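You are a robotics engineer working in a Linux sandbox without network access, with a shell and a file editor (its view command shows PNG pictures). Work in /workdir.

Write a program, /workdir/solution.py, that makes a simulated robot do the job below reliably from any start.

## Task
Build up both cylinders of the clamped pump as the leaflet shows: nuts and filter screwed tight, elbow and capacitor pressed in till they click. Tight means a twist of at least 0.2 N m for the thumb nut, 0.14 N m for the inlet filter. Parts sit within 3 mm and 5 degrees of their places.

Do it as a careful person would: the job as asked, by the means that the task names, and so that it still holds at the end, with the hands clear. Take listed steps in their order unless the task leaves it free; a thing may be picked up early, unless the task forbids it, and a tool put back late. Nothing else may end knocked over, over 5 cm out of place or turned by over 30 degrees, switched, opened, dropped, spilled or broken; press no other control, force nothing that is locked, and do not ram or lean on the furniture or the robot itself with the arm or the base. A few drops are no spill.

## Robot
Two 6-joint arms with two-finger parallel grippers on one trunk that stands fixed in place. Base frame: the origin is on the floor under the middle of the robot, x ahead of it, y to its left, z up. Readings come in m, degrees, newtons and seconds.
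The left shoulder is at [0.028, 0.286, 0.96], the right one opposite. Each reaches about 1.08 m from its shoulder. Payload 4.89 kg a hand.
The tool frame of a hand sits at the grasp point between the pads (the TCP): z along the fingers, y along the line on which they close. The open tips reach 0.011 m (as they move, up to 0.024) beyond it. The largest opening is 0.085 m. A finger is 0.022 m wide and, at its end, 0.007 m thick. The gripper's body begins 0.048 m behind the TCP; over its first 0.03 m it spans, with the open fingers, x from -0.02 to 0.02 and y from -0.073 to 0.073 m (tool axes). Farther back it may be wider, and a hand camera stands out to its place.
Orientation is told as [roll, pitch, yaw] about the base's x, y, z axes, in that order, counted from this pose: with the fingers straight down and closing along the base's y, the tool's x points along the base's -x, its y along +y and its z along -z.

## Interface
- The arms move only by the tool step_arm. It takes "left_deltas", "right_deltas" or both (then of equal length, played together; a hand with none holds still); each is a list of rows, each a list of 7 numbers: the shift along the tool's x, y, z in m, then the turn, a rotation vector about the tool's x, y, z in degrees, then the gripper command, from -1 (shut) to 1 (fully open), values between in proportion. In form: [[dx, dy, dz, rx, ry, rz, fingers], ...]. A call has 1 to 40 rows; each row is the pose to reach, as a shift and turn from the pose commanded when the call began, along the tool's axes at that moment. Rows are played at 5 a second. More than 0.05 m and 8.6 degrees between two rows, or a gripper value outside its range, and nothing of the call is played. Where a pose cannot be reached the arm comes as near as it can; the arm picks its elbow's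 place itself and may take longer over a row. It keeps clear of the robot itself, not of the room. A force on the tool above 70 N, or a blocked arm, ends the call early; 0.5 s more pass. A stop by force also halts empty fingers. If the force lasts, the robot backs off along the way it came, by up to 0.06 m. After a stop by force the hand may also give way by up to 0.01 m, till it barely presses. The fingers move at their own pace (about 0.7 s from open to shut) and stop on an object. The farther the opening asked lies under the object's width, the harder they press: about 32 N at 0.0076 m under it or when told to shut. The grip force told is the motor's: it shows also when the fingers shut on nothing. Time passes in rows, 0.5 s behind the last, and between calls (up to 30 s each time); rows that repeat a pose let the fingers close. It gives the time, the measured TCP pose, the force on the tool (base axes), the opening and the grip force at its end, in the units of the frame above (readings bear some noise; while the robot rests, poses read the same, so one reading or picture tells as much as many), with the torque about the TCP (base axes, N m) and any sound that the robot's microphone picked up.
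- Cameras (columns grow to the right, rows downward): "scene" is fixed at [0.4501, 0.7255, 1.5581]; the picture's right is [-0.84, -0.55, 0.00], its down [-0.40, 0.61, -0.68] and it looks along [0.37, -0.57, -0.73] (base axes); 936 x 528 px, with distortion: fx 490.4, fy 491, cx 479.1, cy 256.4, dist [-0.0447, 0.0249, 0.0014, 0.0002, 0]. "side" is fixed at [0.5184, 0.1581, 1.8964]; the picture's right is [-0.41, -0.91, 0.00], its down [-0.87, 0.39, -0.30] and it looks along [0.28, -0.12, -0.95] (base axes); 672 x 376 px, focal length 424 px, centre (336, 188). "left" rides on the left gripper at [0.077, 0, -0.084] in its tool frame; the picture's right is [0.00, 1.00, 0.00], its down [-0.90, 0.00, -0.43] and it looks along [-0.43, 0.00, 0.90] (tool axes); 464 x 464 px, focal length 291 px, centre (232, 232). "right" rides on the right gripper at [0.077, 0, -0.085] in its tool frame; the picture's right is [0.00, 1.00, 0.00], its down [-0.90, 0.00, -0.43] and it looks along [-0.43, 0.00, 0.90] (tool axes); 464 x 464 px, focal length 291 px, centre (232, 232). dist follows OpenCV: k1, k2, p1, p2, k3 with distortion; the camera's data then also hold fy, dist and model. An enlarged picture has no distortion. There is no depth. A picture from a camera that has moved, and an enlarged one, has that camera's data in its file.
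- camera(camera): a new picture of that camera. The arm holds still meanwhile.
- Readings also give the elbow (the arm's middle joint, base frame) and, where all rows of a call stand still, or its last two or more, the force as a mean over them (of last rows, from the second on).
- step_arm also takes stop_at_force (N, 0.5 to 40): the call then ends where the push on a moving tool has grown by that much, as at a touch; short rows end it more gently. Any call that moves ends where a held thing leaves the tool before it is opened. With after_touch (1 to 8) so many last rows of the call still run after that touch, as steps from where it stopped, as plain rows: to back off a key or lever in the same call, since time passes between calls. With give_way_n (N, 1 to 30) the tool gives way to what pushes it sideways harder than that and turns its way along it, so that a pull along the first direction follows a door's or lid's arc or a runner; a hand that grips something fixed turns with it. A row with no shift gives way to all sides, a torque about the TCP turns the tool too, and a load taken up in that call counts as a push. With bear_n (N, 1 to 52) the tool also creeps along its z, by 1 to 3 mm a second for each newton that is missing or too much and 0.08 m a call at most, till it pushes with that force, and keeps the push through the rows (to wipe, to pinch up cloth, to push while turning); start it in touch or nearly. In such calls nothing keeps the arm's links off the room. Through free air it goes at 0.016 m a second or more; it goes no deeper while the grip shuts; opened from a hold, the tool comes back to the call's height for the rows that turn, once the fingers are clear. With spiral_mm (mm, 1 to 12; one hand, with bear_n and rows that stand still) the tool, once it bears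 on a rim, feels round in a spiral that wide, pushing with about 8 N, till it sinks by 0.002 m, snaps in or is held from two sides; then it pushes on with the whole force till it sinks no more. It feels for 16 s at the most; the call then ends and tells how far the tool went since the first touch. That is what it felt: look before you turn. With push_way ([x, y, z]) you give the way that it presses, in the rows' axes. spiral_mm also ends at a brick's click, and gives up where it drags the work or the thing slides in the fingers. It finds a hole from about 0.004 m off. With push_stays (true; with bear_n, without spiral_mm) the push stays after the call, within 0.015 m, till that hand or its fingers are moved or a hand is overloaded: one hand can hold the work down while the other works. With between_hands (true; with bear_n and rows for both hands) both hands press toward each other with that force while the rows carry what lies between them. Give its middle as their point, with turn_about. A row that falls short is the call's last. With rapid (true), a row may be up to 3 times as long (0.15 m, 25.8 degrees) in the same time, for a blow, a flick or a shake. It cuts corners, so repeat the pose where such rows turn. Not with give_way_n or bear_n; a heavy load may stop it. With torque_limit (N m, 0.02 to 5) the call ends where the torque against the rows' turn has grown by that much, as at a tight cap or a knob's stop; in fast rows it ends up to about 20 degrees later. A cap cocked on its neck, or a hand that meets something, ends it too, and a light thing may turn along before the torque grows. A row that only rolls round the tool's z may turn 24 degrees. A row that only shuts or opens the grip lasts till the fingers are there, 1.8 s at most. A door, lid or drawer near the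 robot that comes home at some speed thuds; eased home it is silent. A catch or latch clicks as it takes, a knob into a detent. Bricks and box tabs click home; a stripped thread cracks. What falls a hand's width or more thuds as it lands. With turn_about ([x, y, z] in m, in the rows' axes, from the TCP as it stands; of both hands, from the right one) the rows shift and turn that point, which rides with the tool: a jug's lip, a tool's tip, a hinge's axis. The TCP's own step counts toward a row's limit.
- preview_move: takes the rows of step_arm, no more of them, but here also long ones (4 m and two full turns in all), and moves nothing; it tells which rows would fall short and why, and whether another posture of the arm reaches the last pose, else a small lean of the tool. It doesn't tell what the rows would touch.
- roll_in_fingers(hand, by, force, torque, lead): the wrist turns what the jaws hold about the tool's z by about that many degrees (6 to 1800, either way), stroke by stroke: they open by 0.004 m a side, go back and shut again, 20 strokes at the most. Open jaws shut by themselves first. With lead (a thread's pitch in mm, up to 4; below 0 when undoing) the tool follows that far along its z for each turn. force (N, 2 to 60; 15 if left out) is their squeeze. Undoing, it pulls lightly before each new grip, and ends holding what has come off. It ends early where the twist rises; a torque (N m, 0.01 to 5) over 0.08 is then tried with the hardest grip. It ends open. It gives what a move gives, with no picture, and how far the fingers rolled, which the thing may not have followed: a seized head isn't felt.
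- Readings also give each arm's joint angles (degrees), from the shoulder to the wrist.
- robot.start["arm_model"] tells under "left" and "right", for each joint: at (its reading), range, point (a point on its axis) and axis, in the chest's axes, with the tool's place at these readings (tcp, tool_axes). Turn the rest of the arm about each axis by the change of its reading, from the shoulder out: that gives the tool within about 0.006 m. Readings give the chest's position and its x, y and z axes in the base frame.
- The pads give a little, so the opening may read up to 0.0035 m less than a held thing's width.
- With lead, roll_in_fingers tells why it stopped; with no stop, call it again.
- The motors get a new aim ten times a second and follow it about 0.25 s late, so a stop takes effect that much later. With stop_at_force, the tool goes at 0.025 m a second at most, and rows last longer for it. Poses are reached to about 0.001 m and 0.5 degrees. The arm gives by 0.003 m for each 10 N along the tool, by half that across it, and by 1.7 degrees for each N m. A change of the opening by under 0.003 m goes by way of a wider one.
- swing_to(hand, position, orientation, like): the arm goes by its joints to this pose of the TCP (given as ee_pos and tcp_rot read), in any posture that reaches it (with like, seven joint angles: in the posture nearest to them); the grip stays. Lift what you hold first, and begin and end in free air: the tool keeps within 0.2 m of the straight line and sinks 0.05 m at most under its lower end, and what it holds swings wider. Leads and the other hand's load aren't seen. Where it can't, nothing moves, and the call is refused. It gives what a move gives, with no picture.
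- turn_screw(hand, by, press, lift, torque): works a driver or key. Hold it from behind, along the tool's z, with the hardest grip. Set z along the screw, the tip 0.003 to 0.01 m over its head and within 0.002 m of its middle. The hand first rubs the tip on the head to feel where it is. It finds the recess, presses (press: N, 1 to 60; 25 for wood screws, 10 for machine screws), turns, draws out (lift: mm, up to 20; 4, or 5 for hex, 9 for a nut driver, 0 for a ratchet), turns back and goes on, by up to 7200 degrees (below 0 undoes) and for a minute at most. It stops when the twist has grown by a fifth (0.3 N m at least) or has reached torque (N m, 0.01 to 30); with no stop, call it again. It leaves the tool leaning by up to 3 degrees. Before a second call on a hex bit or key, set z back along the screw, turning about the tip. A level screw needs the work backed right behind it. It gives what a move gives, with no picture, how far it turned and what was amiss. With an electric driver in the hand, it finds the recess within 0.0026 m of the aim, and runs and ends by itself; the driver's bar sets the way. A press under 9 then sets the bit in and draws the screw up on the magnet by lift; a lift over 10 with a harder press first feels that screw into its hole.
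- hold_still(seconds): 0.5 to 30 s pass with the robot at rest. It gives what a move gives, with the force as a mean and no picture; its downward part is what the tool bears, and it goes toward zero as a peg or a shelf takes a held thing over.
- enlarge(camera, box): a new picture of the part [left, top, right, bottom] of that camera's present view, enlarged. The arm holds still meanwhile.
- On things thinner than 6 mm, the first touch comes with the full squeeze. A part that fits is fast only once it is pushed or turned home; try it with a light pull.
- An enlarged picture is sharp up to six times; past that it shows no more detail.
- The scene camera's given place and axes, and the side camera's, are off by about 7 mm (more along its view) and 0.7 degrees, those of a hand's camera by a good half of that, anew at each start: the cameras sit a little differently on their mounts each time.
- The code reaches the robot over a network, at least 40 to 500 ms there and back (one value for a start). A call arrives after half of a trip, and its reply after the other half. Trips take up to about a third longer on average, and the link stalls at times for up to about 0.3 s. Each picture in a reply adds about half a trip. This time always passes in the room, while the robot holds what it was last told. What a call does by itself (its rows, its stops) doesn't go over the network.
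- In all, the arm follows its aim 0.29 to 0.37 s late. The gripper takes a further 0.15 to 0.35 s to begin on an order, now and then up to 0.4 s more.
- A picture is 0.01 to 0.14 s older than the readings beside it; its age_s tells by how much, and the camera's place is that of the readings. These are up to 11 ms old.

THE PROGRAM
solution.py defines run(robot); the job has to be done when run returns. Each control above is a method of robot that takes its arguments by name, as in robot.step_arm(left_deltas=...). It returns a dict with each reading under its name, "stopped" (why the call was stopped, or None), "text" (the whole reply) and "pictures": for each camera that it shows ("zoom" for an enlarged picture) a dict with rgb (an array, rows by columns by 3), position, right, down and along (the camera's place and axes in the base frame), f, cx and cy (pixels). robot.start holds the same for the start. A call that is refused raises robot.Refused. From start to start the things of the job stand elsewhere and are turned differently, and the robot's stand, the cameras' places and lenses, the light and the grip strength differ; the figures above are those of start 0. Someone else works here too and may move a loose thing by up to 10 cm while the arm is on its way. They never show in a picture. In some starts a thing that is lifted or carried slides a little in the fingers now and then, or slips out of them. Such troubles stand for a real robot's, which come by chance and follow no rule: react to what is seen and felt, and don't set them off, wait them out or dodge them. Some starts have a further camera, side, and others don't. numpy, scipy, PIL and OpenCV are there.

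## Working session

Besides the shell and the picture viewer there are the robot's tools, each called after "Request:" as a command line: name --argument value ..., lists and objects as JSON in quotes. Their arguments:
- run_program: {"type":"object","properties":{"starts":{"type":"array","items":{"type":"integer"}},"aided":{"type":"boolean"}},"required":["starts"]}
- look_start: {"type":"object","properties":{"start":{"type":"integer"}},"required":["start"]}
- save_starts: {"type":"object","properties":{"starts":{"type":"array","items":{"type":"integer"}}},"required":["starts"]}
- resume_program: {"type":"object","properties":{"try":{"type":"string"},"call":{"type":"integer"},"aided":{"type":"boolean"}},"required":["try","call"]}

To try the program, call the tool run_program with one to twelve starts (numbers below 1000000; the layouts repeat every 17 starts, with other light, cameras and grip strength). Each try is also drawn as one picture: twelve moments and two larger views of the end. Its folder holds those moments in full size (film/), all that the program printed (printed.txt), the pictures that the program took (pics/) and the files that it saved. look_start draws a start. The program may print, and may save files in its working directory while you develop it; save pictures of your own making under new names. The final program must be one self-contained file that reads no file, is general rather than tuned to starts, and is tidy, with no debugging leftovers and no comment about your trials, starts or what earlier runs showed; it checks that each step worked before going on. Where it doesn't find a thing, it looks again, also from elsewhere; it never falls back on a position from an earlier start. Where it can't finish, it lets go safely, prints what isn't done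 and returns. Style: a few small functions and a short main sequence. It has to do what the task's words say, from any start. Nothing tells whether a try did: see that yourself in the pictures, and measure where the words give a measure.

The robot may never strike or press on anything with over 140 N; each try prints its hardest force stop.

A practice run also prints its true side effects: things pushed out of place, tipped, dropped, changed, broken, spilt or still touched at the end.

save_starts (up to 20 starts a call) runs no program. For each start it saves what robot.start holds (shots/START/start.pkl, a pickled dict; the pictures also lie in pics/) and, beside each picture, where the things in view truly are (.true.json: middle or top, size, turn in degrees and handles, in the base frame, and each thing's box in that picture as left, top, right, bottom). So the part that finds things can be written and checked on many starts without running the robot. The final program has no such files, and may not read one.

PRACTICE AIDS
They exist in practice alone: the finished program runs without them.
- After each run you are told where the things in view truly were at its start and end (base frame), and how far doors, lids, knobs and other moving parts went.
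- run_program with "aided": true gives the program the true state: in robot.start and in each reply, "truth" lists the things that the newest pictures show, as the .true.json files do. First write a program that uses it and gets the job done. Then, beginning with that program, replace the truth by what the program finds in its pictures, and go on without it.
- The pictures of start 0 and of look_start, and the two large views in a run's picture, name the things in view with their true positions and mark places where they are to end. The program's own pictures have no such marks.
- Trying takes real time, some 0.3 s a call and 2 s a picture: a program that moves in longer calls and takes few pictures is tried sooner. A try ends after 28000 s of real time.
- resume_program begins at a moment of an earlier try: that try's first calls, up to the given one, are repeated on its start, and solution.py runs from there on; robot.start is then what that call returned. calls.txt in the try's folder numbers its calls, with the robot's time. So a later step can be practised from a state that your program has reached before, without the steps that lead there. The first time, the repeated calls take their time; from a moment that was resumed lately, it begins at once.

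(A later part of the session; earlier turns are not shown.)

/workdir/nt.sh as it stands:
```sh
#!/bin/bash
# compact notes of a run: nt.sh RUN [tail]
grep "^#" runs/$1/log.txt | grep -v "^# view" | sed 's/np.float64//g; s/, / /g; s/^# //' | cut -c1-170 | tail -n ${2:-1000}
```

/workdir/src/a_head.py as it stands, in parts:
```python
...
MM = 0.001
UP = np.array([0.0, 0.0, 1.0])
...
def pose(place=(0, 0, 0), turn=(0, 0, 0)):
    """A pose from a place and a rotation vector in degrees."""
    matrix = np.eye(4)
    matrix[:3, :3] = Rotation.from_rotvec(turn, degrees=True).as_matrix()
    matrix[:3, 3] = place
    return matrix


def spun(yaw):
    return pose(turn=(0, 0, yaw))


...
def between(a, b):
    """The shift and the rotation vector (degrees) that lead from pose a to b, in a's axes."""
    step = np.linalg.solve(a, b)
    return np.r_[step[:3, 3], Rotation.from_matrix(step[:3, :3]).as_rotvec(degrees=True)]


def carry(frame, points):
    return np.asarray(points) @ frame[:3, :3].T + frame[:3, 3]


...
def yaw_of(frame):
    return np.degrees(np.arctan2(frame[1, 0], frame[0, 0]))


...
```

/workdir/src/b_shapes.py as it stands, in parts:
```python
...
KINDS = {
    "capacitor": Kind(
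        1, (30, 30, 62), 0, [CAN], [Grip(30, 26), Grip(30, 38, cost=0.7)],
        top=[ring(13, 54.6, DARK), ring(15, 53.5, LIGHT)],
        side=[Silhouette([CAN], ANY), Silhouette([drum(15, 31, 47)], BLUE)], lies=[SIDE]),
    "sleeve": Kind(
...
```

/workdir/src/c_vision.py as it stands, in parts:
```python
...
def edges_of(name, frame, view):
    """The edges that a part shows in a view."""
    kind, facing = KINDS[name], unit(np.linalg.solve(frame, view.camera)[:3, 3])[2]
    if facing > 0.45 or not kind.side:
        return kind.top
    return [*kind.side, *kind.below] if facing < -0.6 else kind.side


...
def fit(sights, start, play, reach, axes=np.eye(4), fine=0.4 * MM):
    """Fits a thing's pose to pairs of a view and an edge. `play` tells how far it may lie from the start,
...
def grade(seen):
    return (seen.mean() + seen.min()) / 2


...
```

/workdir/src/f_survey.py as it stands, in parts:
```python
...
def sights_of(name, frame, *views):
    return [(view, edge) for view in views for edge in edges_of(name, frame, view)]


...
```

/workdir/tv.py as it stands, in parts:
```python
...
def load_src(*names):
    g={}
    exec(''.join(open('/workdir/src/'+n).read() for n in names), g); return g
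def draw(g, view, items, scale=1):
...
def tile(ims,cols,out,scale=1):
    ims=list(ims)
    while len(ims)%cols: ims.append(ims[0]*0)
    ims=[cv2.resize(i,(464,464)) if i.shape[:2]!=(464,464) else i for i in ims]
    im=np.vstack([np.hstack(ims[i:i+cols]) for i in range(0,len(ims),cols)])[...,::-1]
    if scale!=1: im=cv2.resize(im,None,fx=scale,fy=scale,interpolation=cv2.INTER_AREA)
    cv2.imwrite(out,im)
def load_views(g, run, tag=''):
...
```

```bash
cd /workdir && cat t20.py; echo ------; cat t21.py; echo ------; cat t18.py; echo -----; cat t19.py; echo; cat tmp/x_drop.py
```

```text
from tv import *
import glob
s=''.join(open('src/'+n).read() for n in ('a_head.py','b_shapes.py','c_vision.py'))
g={}; exec(s,g); globals().update({k:v for k,v in g.items() if not k.startswith('__')})
ims=[]
for r in [r.split('/')[-1] for r in sorted(glob.glob('runs/01[78]_*'))]:
    for v in load_views(g,r,'spot_pipe'):
        i=v.info
        T=i.get('truth') or []; T=T.get('things',[]) if isinstance(T,dict) else T
        t=[t for t in T if 'pipe' in t['name']][0]; print(t)
        fr=pose((*t['centre'][:2],0.72))@spun(t['yaw']+90)
        ims.append(draw(g,v,[('',KINDS['pipe'].top,fr)],2)[:,232:696])
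cv2.imwrite('tmp/v.png',np.hstack(ims[:4])[...,::-1])
------
from tv import *
import glob
src=''.join(open('src/'+n).read() for n in ('a_head.py','b_shapes.py','c_vision.py'))
def variant(chroma,copper):
    s=src
    if chroma: s=s.replace("colours /= colours.mean(axis=(1, 2), keepdims=True) + 20","colours /= colours.mean(axis=2, keepdims=True) + %d"%chroma)
    s=s.replace("(0.3, -1, -0.3)",copper)
    g={}; exec(s,g); return g
np.set_printoptions(suppress=True,linewidth=200,precision=1)
runs=[r.split('/')[-1] for r in sorted(glob.glob('runs/01[78]_*'))]
def one(a):
    g=variant(*a); globals().update({k:v for k,v in g.items() if not k.startswith('__')})
    out=[]; E=KINDS['pipe'].top; t0=time.time()
    def truth(v):
        T=v.info.get('truth') or []; T=T.get('things',[]) if isinstance(T,dict) else T
        return [t for t in T if 'pipe' in t['name']][0]
    def rep(tag,m,f,v): out.append('%s %.2f %s'%(tag,m,(np.array([0,0,20])-carry(np.linalg.inv(f),truth(v)['centre'])*1e3)))
    for r in runs:
        for v in load_views(g,r,'spot_pipe'):
            m,f=sightings(v,E,v.info['frame'],0.075,0,2,rise=0.3*MM)[0]; rep('spot',m,f,v)
        for v in load_views(g,r,'hand_pipe'):
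            f,seen=fit([(v,e) for e in E],v.info['frame'],(3*MM,0.5*MM,3*MM,0.3,3,0.3),3*MM,v.info['tool']); rep('hand',grade(seen),f,v)
        for A,B in zip(load_views(g,r,'drop0_pipe'),load_views(g,r,'drop1_pipe')):
            c=[]
            fr=pose(A.info['spot']+UP*0.006,(0,90,0))
            st,cell=search(A,E,fr,0.14,360,3)
            for sc,s in st:
                f,seen=fit([(v,e) for v in (A,B) for e in E],s,(0.01,0.01,0.01,10,10,10),2*cell); c.append((grade(seen),f,seen))
            m,f,seen=max(c,key=lambda o:o[0]); rep('lying t%.0f/%d'%(tilt_of(f),truth(A)['tilt']),m,f,A)
    return a,sorted(out),time.time()-t0
if __name__=='__main__':
    from multiprocessing import Pool
    with Pool(2) as p:
        for a,R,t in p.imap(one,[(0,"(0.3, -1, -0.3)"),(0,"(1, -1, 0)"),(0,"(0.75,-1.5,0.75)"),(30,"(1, -1, 0)"),(30,"(0.75,-1.5,0.75)"),(30,"(1, -1.3, 0.3)")]):
            print(a,t); print('   '+'; '.join(R))
------
from tv import *
g=load_src('a_head.py','b_shapes.py','c_vision.py')
globals().update({k:v for k,v in g.items() if not k.startswith('__')})
np.set_printoptions(suppress=True,linewidth=200,precision=2)
ims=[]
def resting(name,turn):
    frame=pose(turn=turn)
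    return raised(frame,-carry(frame,np.vstack(KINDS[name].body))[:,2].min())
for r,nm in (('018_start4','pipe'),('018_start7','pipe'),('018_start7','filter'),('018_start7','elbow')):
    A,B=[[v for v in load_views(g,r,t) if v.info['name']==nm][0] for t in ('drop0','drop1')]
    c=[]
    for turn in KINDS[nm].lies:
        fr=pose(A.info['spot'])@resting(nm,turn)
        st,cell=search(A,edges_of(nm,fr,A)[:2],fr,0.14,360,3)
        for sc,s in st:
            f,seen=fit([(v,e) for v in (A,B) for e in edges_of(nm,s,v)],s,(0.01,0.01,0.01,10,10,10),2*cell)
            c.append((grade(seen),f,seen))
    m,f,seen=max(c,key=lambda o:o[0])
    T=A.info['truth']; T=T.get('things',[]) if isinstance(T,dict) else T
    print(r,nm,m,seen,tilt_of(f),carry(f,np.vstack(KINDS[nm].body))[:,2].min()-0.72,[carry(np.linalg.inv(f),t['centre'])*1e3 for t in T if nm in t['name']],[t for t in T if nm in t['name']])
    # rectified in the part's y-z plane
    k=7; ys=np.arange(-66,66,1/k); zs=np.arange(55,-11,-1/k)
    if nm!='pipe': k=14; ys=np.arange(-33,33,1/k); zs=np.arange(55,-11,-1/k)
    G=np.stack(np.broadcast_arrays(0*ys[None,:],ys[None,:],zs[:,None]),-1)*MM
    im=A.colours(carry(f,G)).clip(0,255).astype(np.uint8).copy()
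    for y in range(-60,61,10): 
        u=int((y-ys[0])*k); cv2.line(im,(u,0),(u,im.shape[0]),(255,255,255),1); cv2.putText(im,str(y),(u+2,12),0,0.4,(255,255,0))
    for z in range(-10,51,10):
        u=int((zs[0]-z)*k); cv2.line(im,(0,u),(im.shape[1],u),(255,255,255),1); cv2.putText(im,str(z),(2,u-2),0,0.4,(255,255,0))
    ims.append(im)
cv2.imwrite('tmp/v.png',np.vstack([np.hstack(ims[:2]),np.hstack(ims[2:])])[...,::-1])
-----
from tv import *
import glob
src=''.join(open('src/'+n).read() for n in ('a_head.py','b_shapes.py','c_vision.py'))
def variant(chroma,copper):
    s=src
    if chroma: s=s.replace("colours /= colours.mean(axis=(1, 2), keepdims=True) + 20","colours /= colours.mean(axis=2 if edge.tint and abs(sum(edge.tint)) < 0.1 else (1, 2), keepdims=True) + %d"%chroma)
    s=s.replace("(0.3, -1, -0.3)",copper)
    g={}; exec(s,g); return g
np.set_printoptions(suppress=True,linewidth=200,precision=2)
runs=[r.split('/')[-1] for r in sorted(glob.glob('runs/01[78]_*'))]
def one(a):
    g=variant(*a); globals().update({k:v for k,v in g.items() if not k.startswith('__')})
    R={}
    for r in runs:
        for v in load_views(g,r,'spot'):
            i=v.info; nm=i['name']
            if not i['found']: continue
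            fr=i['frame']; size=np.hypot(*KINDS[nm].size[:2])/2*MM
            f=sightings(v,KINDS[nm].top,fr,size+0.015,0,2,rise=0.3*MM)
            if not f: R.setdefault(nm,[]).append((0,np.nan,np.nan,np.nan)); continue
            m,f=f[0]
            T=i.get('truth') or []; T=T.get('things',[]) if isinstance(T,dict) else T
            tt=[t for t in T if np.linalg.norm(np.array(t['centre'][:2])-fr[:2,3])<0.012 and nm.split()[-1] in t['name'].split()[-1]]
            ref=np.array(tt[0]['centre']) if tt else fr[:3,3]
            d=f[:3,3]-ref; to=unit((v.camera[:3,3]-ref)*(1,1,0))
            R.setdefault(nm,[]).append((m,d@to*1e3,d@np.cross(UP,to)*1e3,abs(wrapped((yaw_of(f)-(tt[0]['yaw'] if tt else yaw_of(fr)))*4)/4) if KINDS[nm].turns else 0))
    return a,R
if __name__=='__main__':
    from multiprocessing import Pool
    with Pool(2) as p:
        for a,R in p.imap(one,[(0,"(0.3, -1, -0.3)"),(20,"(1, -1, 0)"),(5,"(1, -1, 0)"),(50,"(1, -1, 0)")]):
            print(a)
            for nm,x in R.items():
                x=np.array(x); print('  %-11s n%d grade mean %.2f min %.2f | toward cam %.2f+-%.2f  side %.2f+-%.2f yaw %.1f'%(nm,len(x),x[:,0].mean(),x[:,0].min(),np.nanmean(x[:,1]),np.nanstd(x[:,1]),np.nanmean(x[:,2]),np.nanstd(x[:,2]),np.nanmax(x[:,3])))

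def touch(bench, arm, point):
    arm.opening = 0
    tool = pose(point + UP * tip_reach(0)) @ spun(yaw_of(bench.pump)) @ DOWN
    bench.travel(arm, raised(tool, 0.06))
    arm.settle(raised(tool, 0.012), 2 * MM)
    out = []
    for stride, force in ((0.001, 3), (0.0005, 3), (0.002, 6)):
        arm.move(raised(tool, -0.01), stride=stride, stop_at_force=force)
        out.append((round((arm.now[2, 3] - tip_reach(0) - 0.72) * 1e3, 1), arm.force[2]))
        arm.move(raised(arm.aim, 0.006), stride=0.003)
    arm.go(raised(tool, 0.08))
    note("touch", arm.name, out)

def run(robot):
    robot = Logged(robot)
    rng = np.random.default_rng(int(abs(robot.start["left_ee_pos"][1]) * 1e4))
    bench = Bench(robot)
    find_pump(bench)
    for arm in sorted(bench.arms, key=lambda arm: arm not in bench.busy):
        calibrate(bench, arm)
        note("pump", arm.name, arm.pump[:3, 3], yaw_of(arm.pump))
        touch(bench, arm, carry(arm.pump, (0, arm.side * CYLINDER, PISTON)))
    bench.pump = min(bench.arms, key=lambda arm: np.linalg.norm(arm.base - bench.pump[:3, 3])).pump
    survey(bench)
    snapshot(bench, 0)
    for arm in bench.arms:
        touch(bench, arm, next(free_spots(bench, bench.known()[0], arm)))
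    for name in ["capacitor", "sleeve", "plate", "inlet head", "nut", "filter", "elbow", "keeper", "reed", "gasket", "pipe", "sleeve", "plate", "outlet head", "nut", "keeper"]:
        parts = [p for p in bench.loose(name) if not hasattr(p, "dropped")]
        if not parts:
            continue
        grips = sorted((g for p in parts for g in Room(bench, p).grips()[:1]), key=lambda g: g.cost)
        if not grips or grips[0].cost > 8:
            continue
        plan = grips[0]
        arm, part = plan.arm, plan.part
        part.dropped = True
        spot = next(free_spots(bench, part, arm))
        job = Job(bench, plan)
        try:
            job.pick()
            lean = rng.choice([0, 0, 50, -50, 75, -75])
            height = 0.2
            tools = [pose(spot + UP * height) @ spun(yaw) @ pose(turn=(lean, 0, 0)) @ plan.hold.tool for yaw in range(0, 360, 20)]
            tools = [t for t in tools if arm.reaches(t) and (t[:3, 2] @ unit((spot - arm.base) * (1, 1, 0)) > 0.6 * np.hypot(*t[:2, 2]) or not lean)]
            if not tools:
                lean = 0
                tools = [t for t in [pose(spot + UP * height) @ spun(yaw) @ plan.hold.tool for yaw in range(0, 360, 20)] if arm.reaches(t)]
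            tool = min(tools, key=lambda t: abs(arm.roll(t)))
            bench.travel(arm, tool)
            keep(job.look(arm.now @ job.held, 0.02), "held " + name, name=name, frame=arm.now @ job.held, found=[], tool=arm.now)
            arm.grip(WIDEST)
        except Trouble as trouble:
            note("TROUBLE", trouble)
            spot, lean = arm.now[:3, 3] * (1, 1, 0) + UP * bench.top, None
            arm.grip(WIDEST)
        part.frame = pose(spot)
        for k, (slant, spins) in enumerate(((0, (0, 50, -50)), (35, (40, 0, -40)))):
            view = bench.look_at(spot, 0.3, 0.125, spins=spins, least_slant=slant)
            keep(view, f"drop{k} {name}", name=name, spot=spot, lean=lean, truth=robot.truth, pump=bench.pump)
        near = [t for t in (robot.truth.get("things", []) if isinstance(robot.truth, dict) else robot.truth) if name.split()[-1] in t["name"] and np.linalg.norm(np.array(t["centre"][:2]) - spot[:2]) < 0.2]
        note("DROP", name, "lean", lean, [(np.round((np.array(t["centre"]) - spot) * 1e3).tolist(), t["tilt"]) for t in near])
```

```bash
cd /workdir && grep -h -o "stopped: [^|]*" runs/01[5-9]*/log.txt | sed 's/[0-9.]\+/N/g' | sort | uniq -c | sort -rn | head -30; grep -h -B1 "left the tool" runs/017*/log.txt | cut -c1-520 | head -20
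```

```text
     10 stopped: the twist at the wrist rose to the torque asked for
[126] step_arm {'right_deltas': '3 rows, last [-0.0005, 0.0001, -0.0201, -0.0, -0.0, -0.0, -1.0]'}
    clock: 293.6 | ee_pos: [0.6187, -0.1659, 0.7823] | tcp_rot: [0.0, 0.0, 15.4] | wrist_force: [-0.6, -0.4, -0.3] | torque: [0.0, -0.02, 0.0] | finger_gap: 0.0 | grasp_force: 26.4 | joint angles: [11.9, 33.6, 0.0, 104.1, 137.6, 90.0, -3.5] | right joints allow a turn about the tool's z of: [170.0, -170.0] | stopped in row 3 (right hand): the held thing left the tool; the commanded pose is now the measured one
--
[168] step_arm {'right_deltas': '15 rows, last [0.2061, 0.2917, -0.1238, -0.012, -0.1928, -56.2563, -1.0]'}
    clock: 363.1 | ee_pos: [0.7885, -0.0801, 0.9799] | tcp_rot: [-0.2, -0.2, 0.3] | wrist_force: [-1.5, -0.2, 0.4] | torque: [-0.01, -0.08, 0.0] | finger_gap: 0.0265 | grasp_force: 2.4 | joint angles: [15.5, 45.3, 0.0, 50.2, 95.6, 90.2, 15.2] | right joints allow a turn about the tool's z of: [160.0, -190.0] | heard: thud | stopped in row 15 (right hand): the held thing left the tool; the commanded pose is now the measured one
# TROUBLE the right arm did not arrive (stopped in row 15 (right hand): the held thing left the tool; the commanded pose is now the measured one)
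--
[67] step_arm {'right_deltas': '21 rows, last [0.2455, 0.1511, -0.3919, 42.6122, 14.2262, 72.9977, -1.0]'}
    clock: 183.2 | ee_pos: [0.9324, -0.0262, 0.8423] | tcp_rot: [0.0, -35.1, 90.0] | wrist_force: [0.1, -1.5, -0.8] | torque: [0.05, 0.0, -0.02] | finger_gap: 0.0001 | grasp_force: 26.8 | joint angles: [7.8, 74.6, 0.0, 21.6, 101.7, 55.3, -80.5] | right joints allow a turn about the tool's z of: [250.0, -90.0] | stopped in row 2 (right hand): the held thing left the tool; the commanded pose is now the measured one
# TROUBLE the right arm did not arrive (stopped in row 2 (right hand): the held thing left the tool; the commanded pose is now the measured one)
--
[108] step_arm {'right_deltas': '14 rows, last [0.0266, -0.2716, -0.0786, -0.2272, 0.4701, 29.8543, -1.0]'}
    clock: 259.1 | ee_pos: [0.7937, 0.0138, 0.9621] | tcp_rot: [0.4, 0.7, 14.9] | wrist_force: [-0.9, -0.6, -1.0] | torque: [0.0, 0.02, -0.02] | finger_gap: 0.0 | grasp_force: 30.3 | joint angles: [21.4, 56.0, 0.0, 32.9, 88.2, 89.5, 6.5] | right joints allow a turn about the tool's z of: [160.0, -180.0] | heard: thud | stopped in row 14 (right hand): the held thing left the tool; the commanded pose is now the measured one
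# TROUBLE the right arm did not arrive (stopped in row 14 (right hand): the held thing left the tool; the commanded pose is now the measured one)
--
[59] step_arm {'right_deltas': '21 rows, last [0.2167, 0.0043, -0.4386, 47.9697, 12.4612, 60.9288, -1.0]'}
    clock: 171.3 | ee_pos: [0.9528, -0.1352, 1.0214] | tcp_rot: [3.0, -37.8, 64.1] | wrist_force: [-0.3, 0.3, 0.4] | torque: [0.02, 0.02, 0.0] | finger_gap: 0.0 | grasp_force: 29.7 | joint angles: [0.9, 56.4, 0.0, 35.2, 107.7, 55.2, -59.2] | right joints allow a turn about the tool's z of: [230.0, -110.0] | heard: thud | stopped in row 9 (right hand): the held thing left the tool; the commanded pose is now the measured one
# TROUBLE the right arm did not arrive (stopped in row 9 (right hand): the held thing left the tool; the commanded pose is now the measured one)
```

```bash
cd /workdir && cat > src/h_hands.py <<'EOF'
# ---------------------------------------------------------------- picking up and putting on

def close_to(a, b, shift, turn):
    """Whether two poses differ by less than this many mm and degrees."""
    change = between(a, b)
    return np.linalg.norm(change[:3]) < shift * MM and np.linalg.norm(change[3:]) < turn


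def lies_as(name, frame, goal, shift, turn):
    """Whether a part lies as in this pose, or in one that looks the same."""
    step = KINDS[name].turns or 1
    return close_to(frame @ spun(step * round(yaw_of(np.linalg.solve(frame, goal)) / step)), goal, shift, turn)


def seen_in_hand(view, name, tool, held):
    """How a part lies in the fingers, where it can slide along the pads and turn on them.
    Gives the share of its edges that show, and its pose in the tool's frame."""
    def tried(start, play):
        frame, seen = fit(sights_of(name, tool @ start, view), tool @ start, play, 3 * MM, axes=tool)
        return seen.mean(), np.linalg.solve(tool, frame)

    firm = tried(held, (MM, 0.4 * MM, 0.2 * MM, 0.3, 1, 0.3))
    if firm[0] > 0.5 and close_to(held, firm[1], 1.2, 2):
        return firm
    pads, slides = pose(UP * 0.013), (0, 5 * MM, -5 * MM)
    slid = max((tried(pose((x, 0, z)) @ pads @ pose(turn=(0, turn, 0)) @ np.linalg.inv(pads) @ held, (3 * MM, 0.4 * MM, 2 * MM, 0.3, 6, 0.3))
                for x, z, turn in product(slides, slides, range(-60, 61, 12))), key=lambda found: found[0])
    return slid if slid[0] > firm[0] + 0.08 else firm
EOF
cat > t22.py <<'EOF'
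from tv import *
import glob
g=load_src('a_head.py','b_shapes.py','c_vision.py','d_arm.py','e_bench.py','f_survey.py','g_plan.py','h_hands.py')
g['note']=g['keep']=g['near_truth']=lambda *a,**k:None
globals().update({k:v for k,v in g.items() if not k.startswith('__')})
np.set_printoptions(suppress=True,linewidth=200,precision=1)
cv2.setNumThreads(1)
runs=sys.argv[1:] or [r.split('/')[-1] for r in sorted(glob.glob('runs/01[78]_*'))]
CEN={'plate':9.5,'pipe':20.0,'keeper':3.5}
def one(r):
    out=[]
    for v in load_views(g,r,'hand'):
        i=v.info; nm=i['name']; tool=i['tool']; held=np.linalg.solve(tool,i['frame']); t=time.time()
        sh,f=seen_in_hand(v,nm,tool,held)
        T=i.get('truth') or []; T=T.get('things',[]) if isinstance(T,dict) else T
        mid=carry(tool@f,(0,0,CEN.get(nm,KINDS[nm].size[2]/2)*MM))
        tt=[q for q in T if np.linalg.norm(np.array(q['centre'])-mid)<0.03 and nm.split()[-1] in q['name'].split()[-1]]
        err=(mid-tt[0]['centre'])@tool[:3,:3]*1e3 if tt else None
        d=f@np.linalg.inv(held)
        out.append((nm,sh,(f-held)[:3,3]*1e3,Rotation.from_matrix(d[:3,:3]).as_rotvec(degrees=True),err,time.time()-t,r+' '+v.file.split('/')[-1][:3]))
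    return out
if __name__=='__main__':
    from multiprocessing import Pool
    with Pool(2) as p: R=sum(p.map(one,runs),[])
    for nm in KINDS:
        X=[x for x in R if x[0]==nm]
        if not X: continue
        ok=[x for x in X if x[5]<0.25]; E=np.array([x[4] for x in ok if x[4] is not None])
        print('%-11s n%d share %.2f min %.2f'%(nm,len(ok),np.mean([x[1] for x in ok]),np.min([x[1] for x in ok])),'move',np.mean([x[2] for x in ok],0),np.std([x[2] for x in ok],0),'err',*( (E.mean(0),E.std(0)) if len(E) else ()))
        for x in X:
            if x[5]>=0.25: print('      ',x[6],'%.2f'%x[1],x[2],x[3],'err',x[4],'%.1fs'%x[5])
EOF
OMP_NUM_THREADS=1 python t22.py
```

```text
capacitor   n15 share 0.79 min 0.67 move [-0.1  0.   0. ] [0.3 0.2 0. ] err
sleeve      n29 share 0.83 min 0.68 move [0.3 0.  0.1] [0.3 0.1 0. ] err [0.2 0.1 0.1] [0.7 0.4 0.9]
       017_start1015 049 0.97 [19.   0.1 -9.7] [-0.  57.9  0. ] err [0.5 0.1 0.4] 3.0s
       017_start1015 052 0.38 [ 12.9  -0.  -15.3] [-0.  49.1  0. ] err [0.3 0.7 4.8] 3.0s
       017_start9 035 0.98 [0.8 0.2 1. ] [ 0.1 -0.2 -0. ] err [1.2 0.1 2.2] 1.9s
plate       n24 share 0.91 min 0.85 move [0.2 0.  0.1] [0.3 0.2 0.1] err [ 0.4 -0.   0.5] [0.5 0.4 0.9]
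       017_start1001 064 0.91 [-0.3  0.   2.8] [-0.  0.  0.] err [-0.1 -0.3  0.6] 3.5s
reed        n17 share 0.62 min 0.55 move [0.2 0.  0. ] [0.3 0.2 0. ] err [0.6 0.  0.2] [0.4 0.4 0.8]
keeper      n18 share 0.83 min 0.63 move [ 0.1 -0.   0. ] [0.4 0.2 0. ] err [-0.2  0.   0.4] [0.6 0.3 0.8]
gasket      n15 share 0.76 min 0.58 move [0.  0.1 0. ] [0.2 0.2 0. ] err [0.2 0.  0.9] [0.5 0.4 0.6]
inlet head  n8 share 0.84 min 0.78 move [0.3 0.  0.1] [0.4 0.2 0.1] err [ 0.2 -0.2  0.9] [0.9 0.5 0.5]
outlet head n7 share 0.71 min 0.61 move [ 0.3 -0.   0.1] [0.5 0.2 0. ] err [0.2 0.1 0.5] [0.7 0.4 0.8]
       017_start0 070 0.32 [ 4.7  0.1 -6. ] [-0.  62.2  0. ] err [ -7.  -14.3 -20.7] 3.8s
nut         n30 share 0.82 min 0.58 move [ 0.3 -0.   0. ] [0.3 0.1 0. ] err [ 0.8 -0.1  0.3] [0.6 0.4 0.8]
elbow       n5 share 0.69 min 0.65 move [-0.1  0.1  0. ] [0.3 0.  0. ] err
       017_start5 102 0.75 [-3.1 -0.3  4.4] [-0.1 -0.5  0. ] err None 2.6s
filter      n9 share 0.77 min 0.60 move [ 0.2 -0.   0. ] [0.2 0.1 0. ] err
pipe        n7 share 0.58 min 0.54 move [-0.4  0.1 -0. ] [0.4 0.2 0. ] err [ 2.1 -0.1  0.2] [1.5 0.5 1.1]
```

```bash
cd /workdir && cat > t23.py <<'EOF'
from t22 import *
ims=[]
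for r,k in (('017_start5','102'),('017_start9','035'),('017_start1015','052'),('017_start0','070')):
    v=load_views(g,r,k+'_hand')[0]; i=v.info; nm=i['name']; tool=i['tool']; held=np.linalg.solve(tool,i['frame'])
    f,seen=fit(sights_of(nm,i['frame'],v),i['frame'],(MM,0.4*MM,0.2*MM,0.3,1,0.3),3*MM,axes=tool)
    print(r,k,seen*100,between(i['frame'],f)*[1e3,1e3,1e3,1,1,1])
    sh,h=seen_in_hand(v,nm,tool,held)
    ims+=[draw(g,v,[('firm',edges_of(nm,f,v),f)]),draw(g,v,[('chosen',edges_of(nm,tool@h,v),tool@h)])]
tile(ims,4,'tmp/v.png')
EOF
OMP_NUM_THREADS=1 python t23.py; ./nt.sh 017_start5 | grep -A8 "PLAN elbow"
```

```text
017_start5 102 [30.4 55.4] [-0.1  0.2 -0.   0.5 -0.   0.1]
017_start9 035 [89.1 91.5] [-0.2 -1.5 -0.3 -0.2 -0.1 -0. ]
017_start1015 052 [18.7  5.3] [ 0.  -0.1 -0.   0.   0.  -0. ]
017_start0 070 [ 1.7  8.3 18.6  9.4] [-0.2 -0.2  0.   0.1 -0.1 -0. ]
PLAN elbow right 0.7 seat lean [-0.0 -0.0 0.0] [0.908 -0.135 0.72] 1595.2
find elbow ((0.61) [0.8 -0.1 -0.0] (-0.1)) ((0.24) [36.4 -20.7 0.0] (178.8))
in hand elbow [0.38 1.0] [-0.3 -1.8 -1.8 -0.8 -0.0 0.0]
in hand elbow [0.43 1.0] [0.2 -0.4 -0.3 -0.3 0.1 0.1]
at [0.0 0.5 11.2 0.2 0.1 -0.4] [-1.1 -0.6 -0.2] []
at [1.1 -1.1 4.7 0.1 0.1 -0.4] [-0.3 1.4 -1.1] []
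at [0.7 -1.7 -2.4 -0.4 -0.4 -0.3] [-1.21 1.67 4.25] ['snap']
truth  ['snap']
PLAN filter left 1.5 STAGE lean [-10.0 -18.0 0.0] [0.951 -0.001 0.72] 1388.2
```

View /workdir/tmp/v.png

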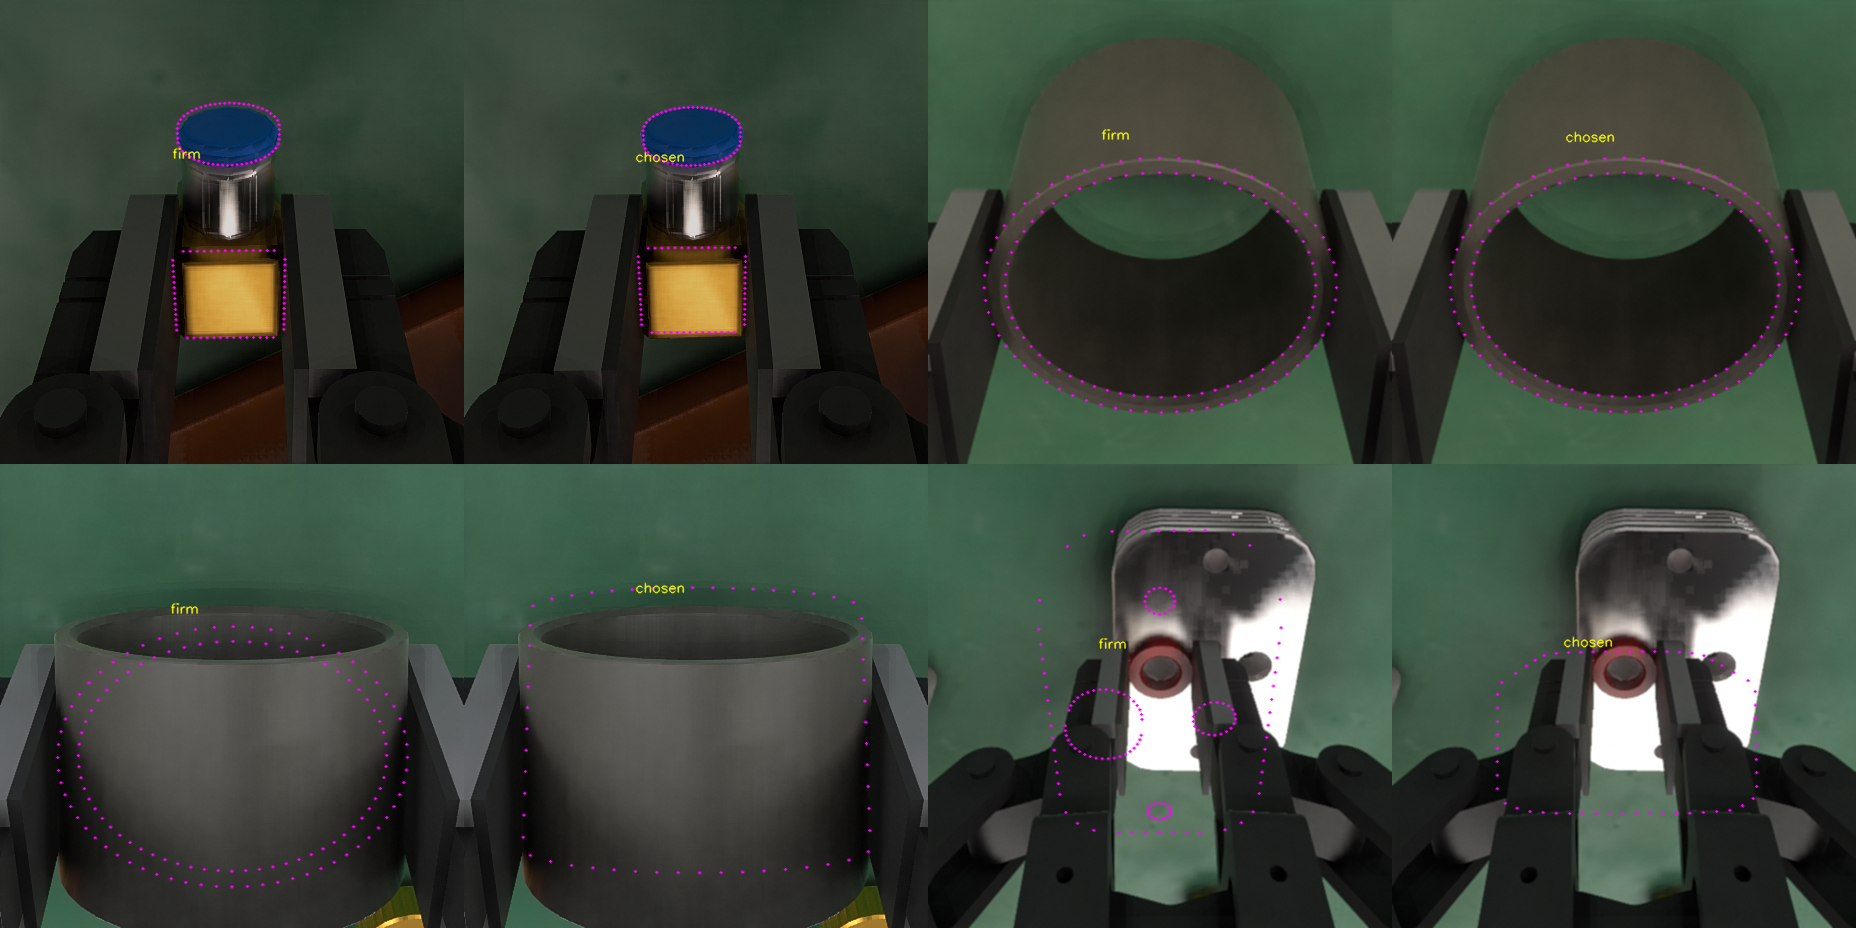

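```bash
cd /workdir && cat > t24.py <<'EOF'
from t22 import *
def one(r):
    out=[]
    for v in load_views(g,r,'done'):
        i=v.info; nm=i['name']; end=i['frame']
        f,seen=fit(sights_of(nm,end,v),end,(2*MM,2*MM,0.3*MM,0.3,0.3,2),3*MM)
        out.append((nm,i['seat'],seen,between(end,f)*[1e3,1e3,1e3,1,1,1],r,v,f))
    return out
R=sum(map(one,runs),[]); ims=[]
for nm in KINDS:
    X=[x for x in R if x[0]==nm and x[1]]
    if not X: continue
    print('%-11s'%nm,'mean',' '.join('%.2f'%x[2].mean() for x in X),'\n            grade',' '.join('%.2f'%grade(x[2]) for x in X),'\n            shift',' '.join('%.1f'%np.linalg.norm(x[3][:3]) for x in X),'\n            turn',' '.join('%.1f'%np.linalg.norm(x[3][3:]) for x in X))
    x=min(X,key=lambda x:grade(x[2])); ims.append(draw(g,x[5],[(nm+' %.2f'%grade(x[2]),edges_of(nm,x[6],x[5]),x[6])]))
print([(x[0],round(grade(x[2]),2),round(np.linalg.norm(x[3][:3]),1)) for x in R if not x[1]])
tile(ims,4,'tmp/v.png',0.8)
EOF
OMP_NUM_THREADS=1 python t24.py
```

```text
capacitor   mean 0.97 0.97 0.98 0.98 0.96 0.98 
            grade 0.96 0.96 0.98 0.98 0.96 0.98 
            shift 0.4 0.3 0.5 0.5 0.7 1.0 
            turn 0.1 0.2 0.2 0.1 0.2 0.1
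sleeve      mean 0.64 0.65 0.68 0.57 0.70 0.68 0.80 0.61 0.58 0.57 0.67 
            grade 0.57 0.51 0.58 0.53 0.61 0.61 0.79 0.54 0.51 0.44 0.63 
            shift 0.5 0.5 0.4 1.1 0.4 0.8 1.2 0.9 0.9 0.5 0.7 
            turn 0.1 0.1 0.1 0.1 0.1 0.1 0.1 0.1 0.1 0.1 0.1
plate       mean 0.85 0.89 0.85 0.87 0.89 0.91 0.89 0.85 0.87 
            grade 0.78 0.80 0.75 0.81 0.81 0.86 0.80 0.77 0.76 
            shift 0.7 0.8 1.2 1.6 1.0 0.5 0.8 0.5 1.1 
            turn 1.0 0.1 0.1 0.3 0.1 0.2 1.2 0.1 1.1
reed        mean 0.90 0.86 0.91 0.87 0.85 0.82 0.82 
            grade 0.87 0.79 0.87 0.85 0.79 0.72 0.73 
            shift 0.4 0.6 0.6 0.8 0.6 0.5 0.9 
            turn 0.2 0.1 0.5 0.2 0.0 0.1 0.1
keeper      mean 0.89 0.92 0.87 0.90 0.88 0.88 
            grade 0.84 0.88 0.80 0.86 0.83 0.81 
            shift 0.8 1.2 1.6 1.4 2.1 1.6 
            turn 0.0 0.3 0.1 0.0 0.2 0.2
gasket      mean 0.89 0.82 0.86 0.83 0.93 0.83 
            grade 0.86 0.79 0.80 0.78 0.91 0.76 
            shift 0.9 0.2 0.1 1.0 0.4 0.3 
            turn 0.1 0.8 0.1 0.1 0.3 0.3
inlet head  mean 0.73 0.61 0.61 
            grade 0.55 0.49 0.35 
            shift 0.5 1.1 0.9 
            turn 0.2 0.2 0.4
outlet head mean 0.72 0.55 
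            grade 0.57 0.40 
            shift 1.1 1.1 
            turn 0.2 0.1
nut         mean 1.00 1.00 0.99 1.00 1.00 0.95 0.99 0.99 
            grade 1.00 1.00 0.99 1.00 1.00 0.92 0.98 0.98 
            shift 0.8 0.5 0.9 0.4 0.7 0.4 0.8 0.8 
            turn 0.1 0.0 0.0 0.0 0.1 0.1 0.0 0.1
elbow       mean 0.85 0.92 
            grade 0.81 0.91 
            shift 0.7 1.2 
            turn 0.8 0.4
filter      mean 0.71 0.80 
            grade 0.57 0.70 
            shift 0.3 0.3 
            turn 0.0 0.1
pipe        mean 0.83 0.79 
            grade 0.83 0.79 
            shift 0.7 0.5 
            turn 0.1 0.6
[('nut', np.float64(1.0), np.float64(1.9)), ('nut', np.float64(0.05), np.float64(1.0)), ('filter', np.float64(0.98), np.float64(2.9)), ('nut', np.float64(1.0), np.float64(0.8))]
```

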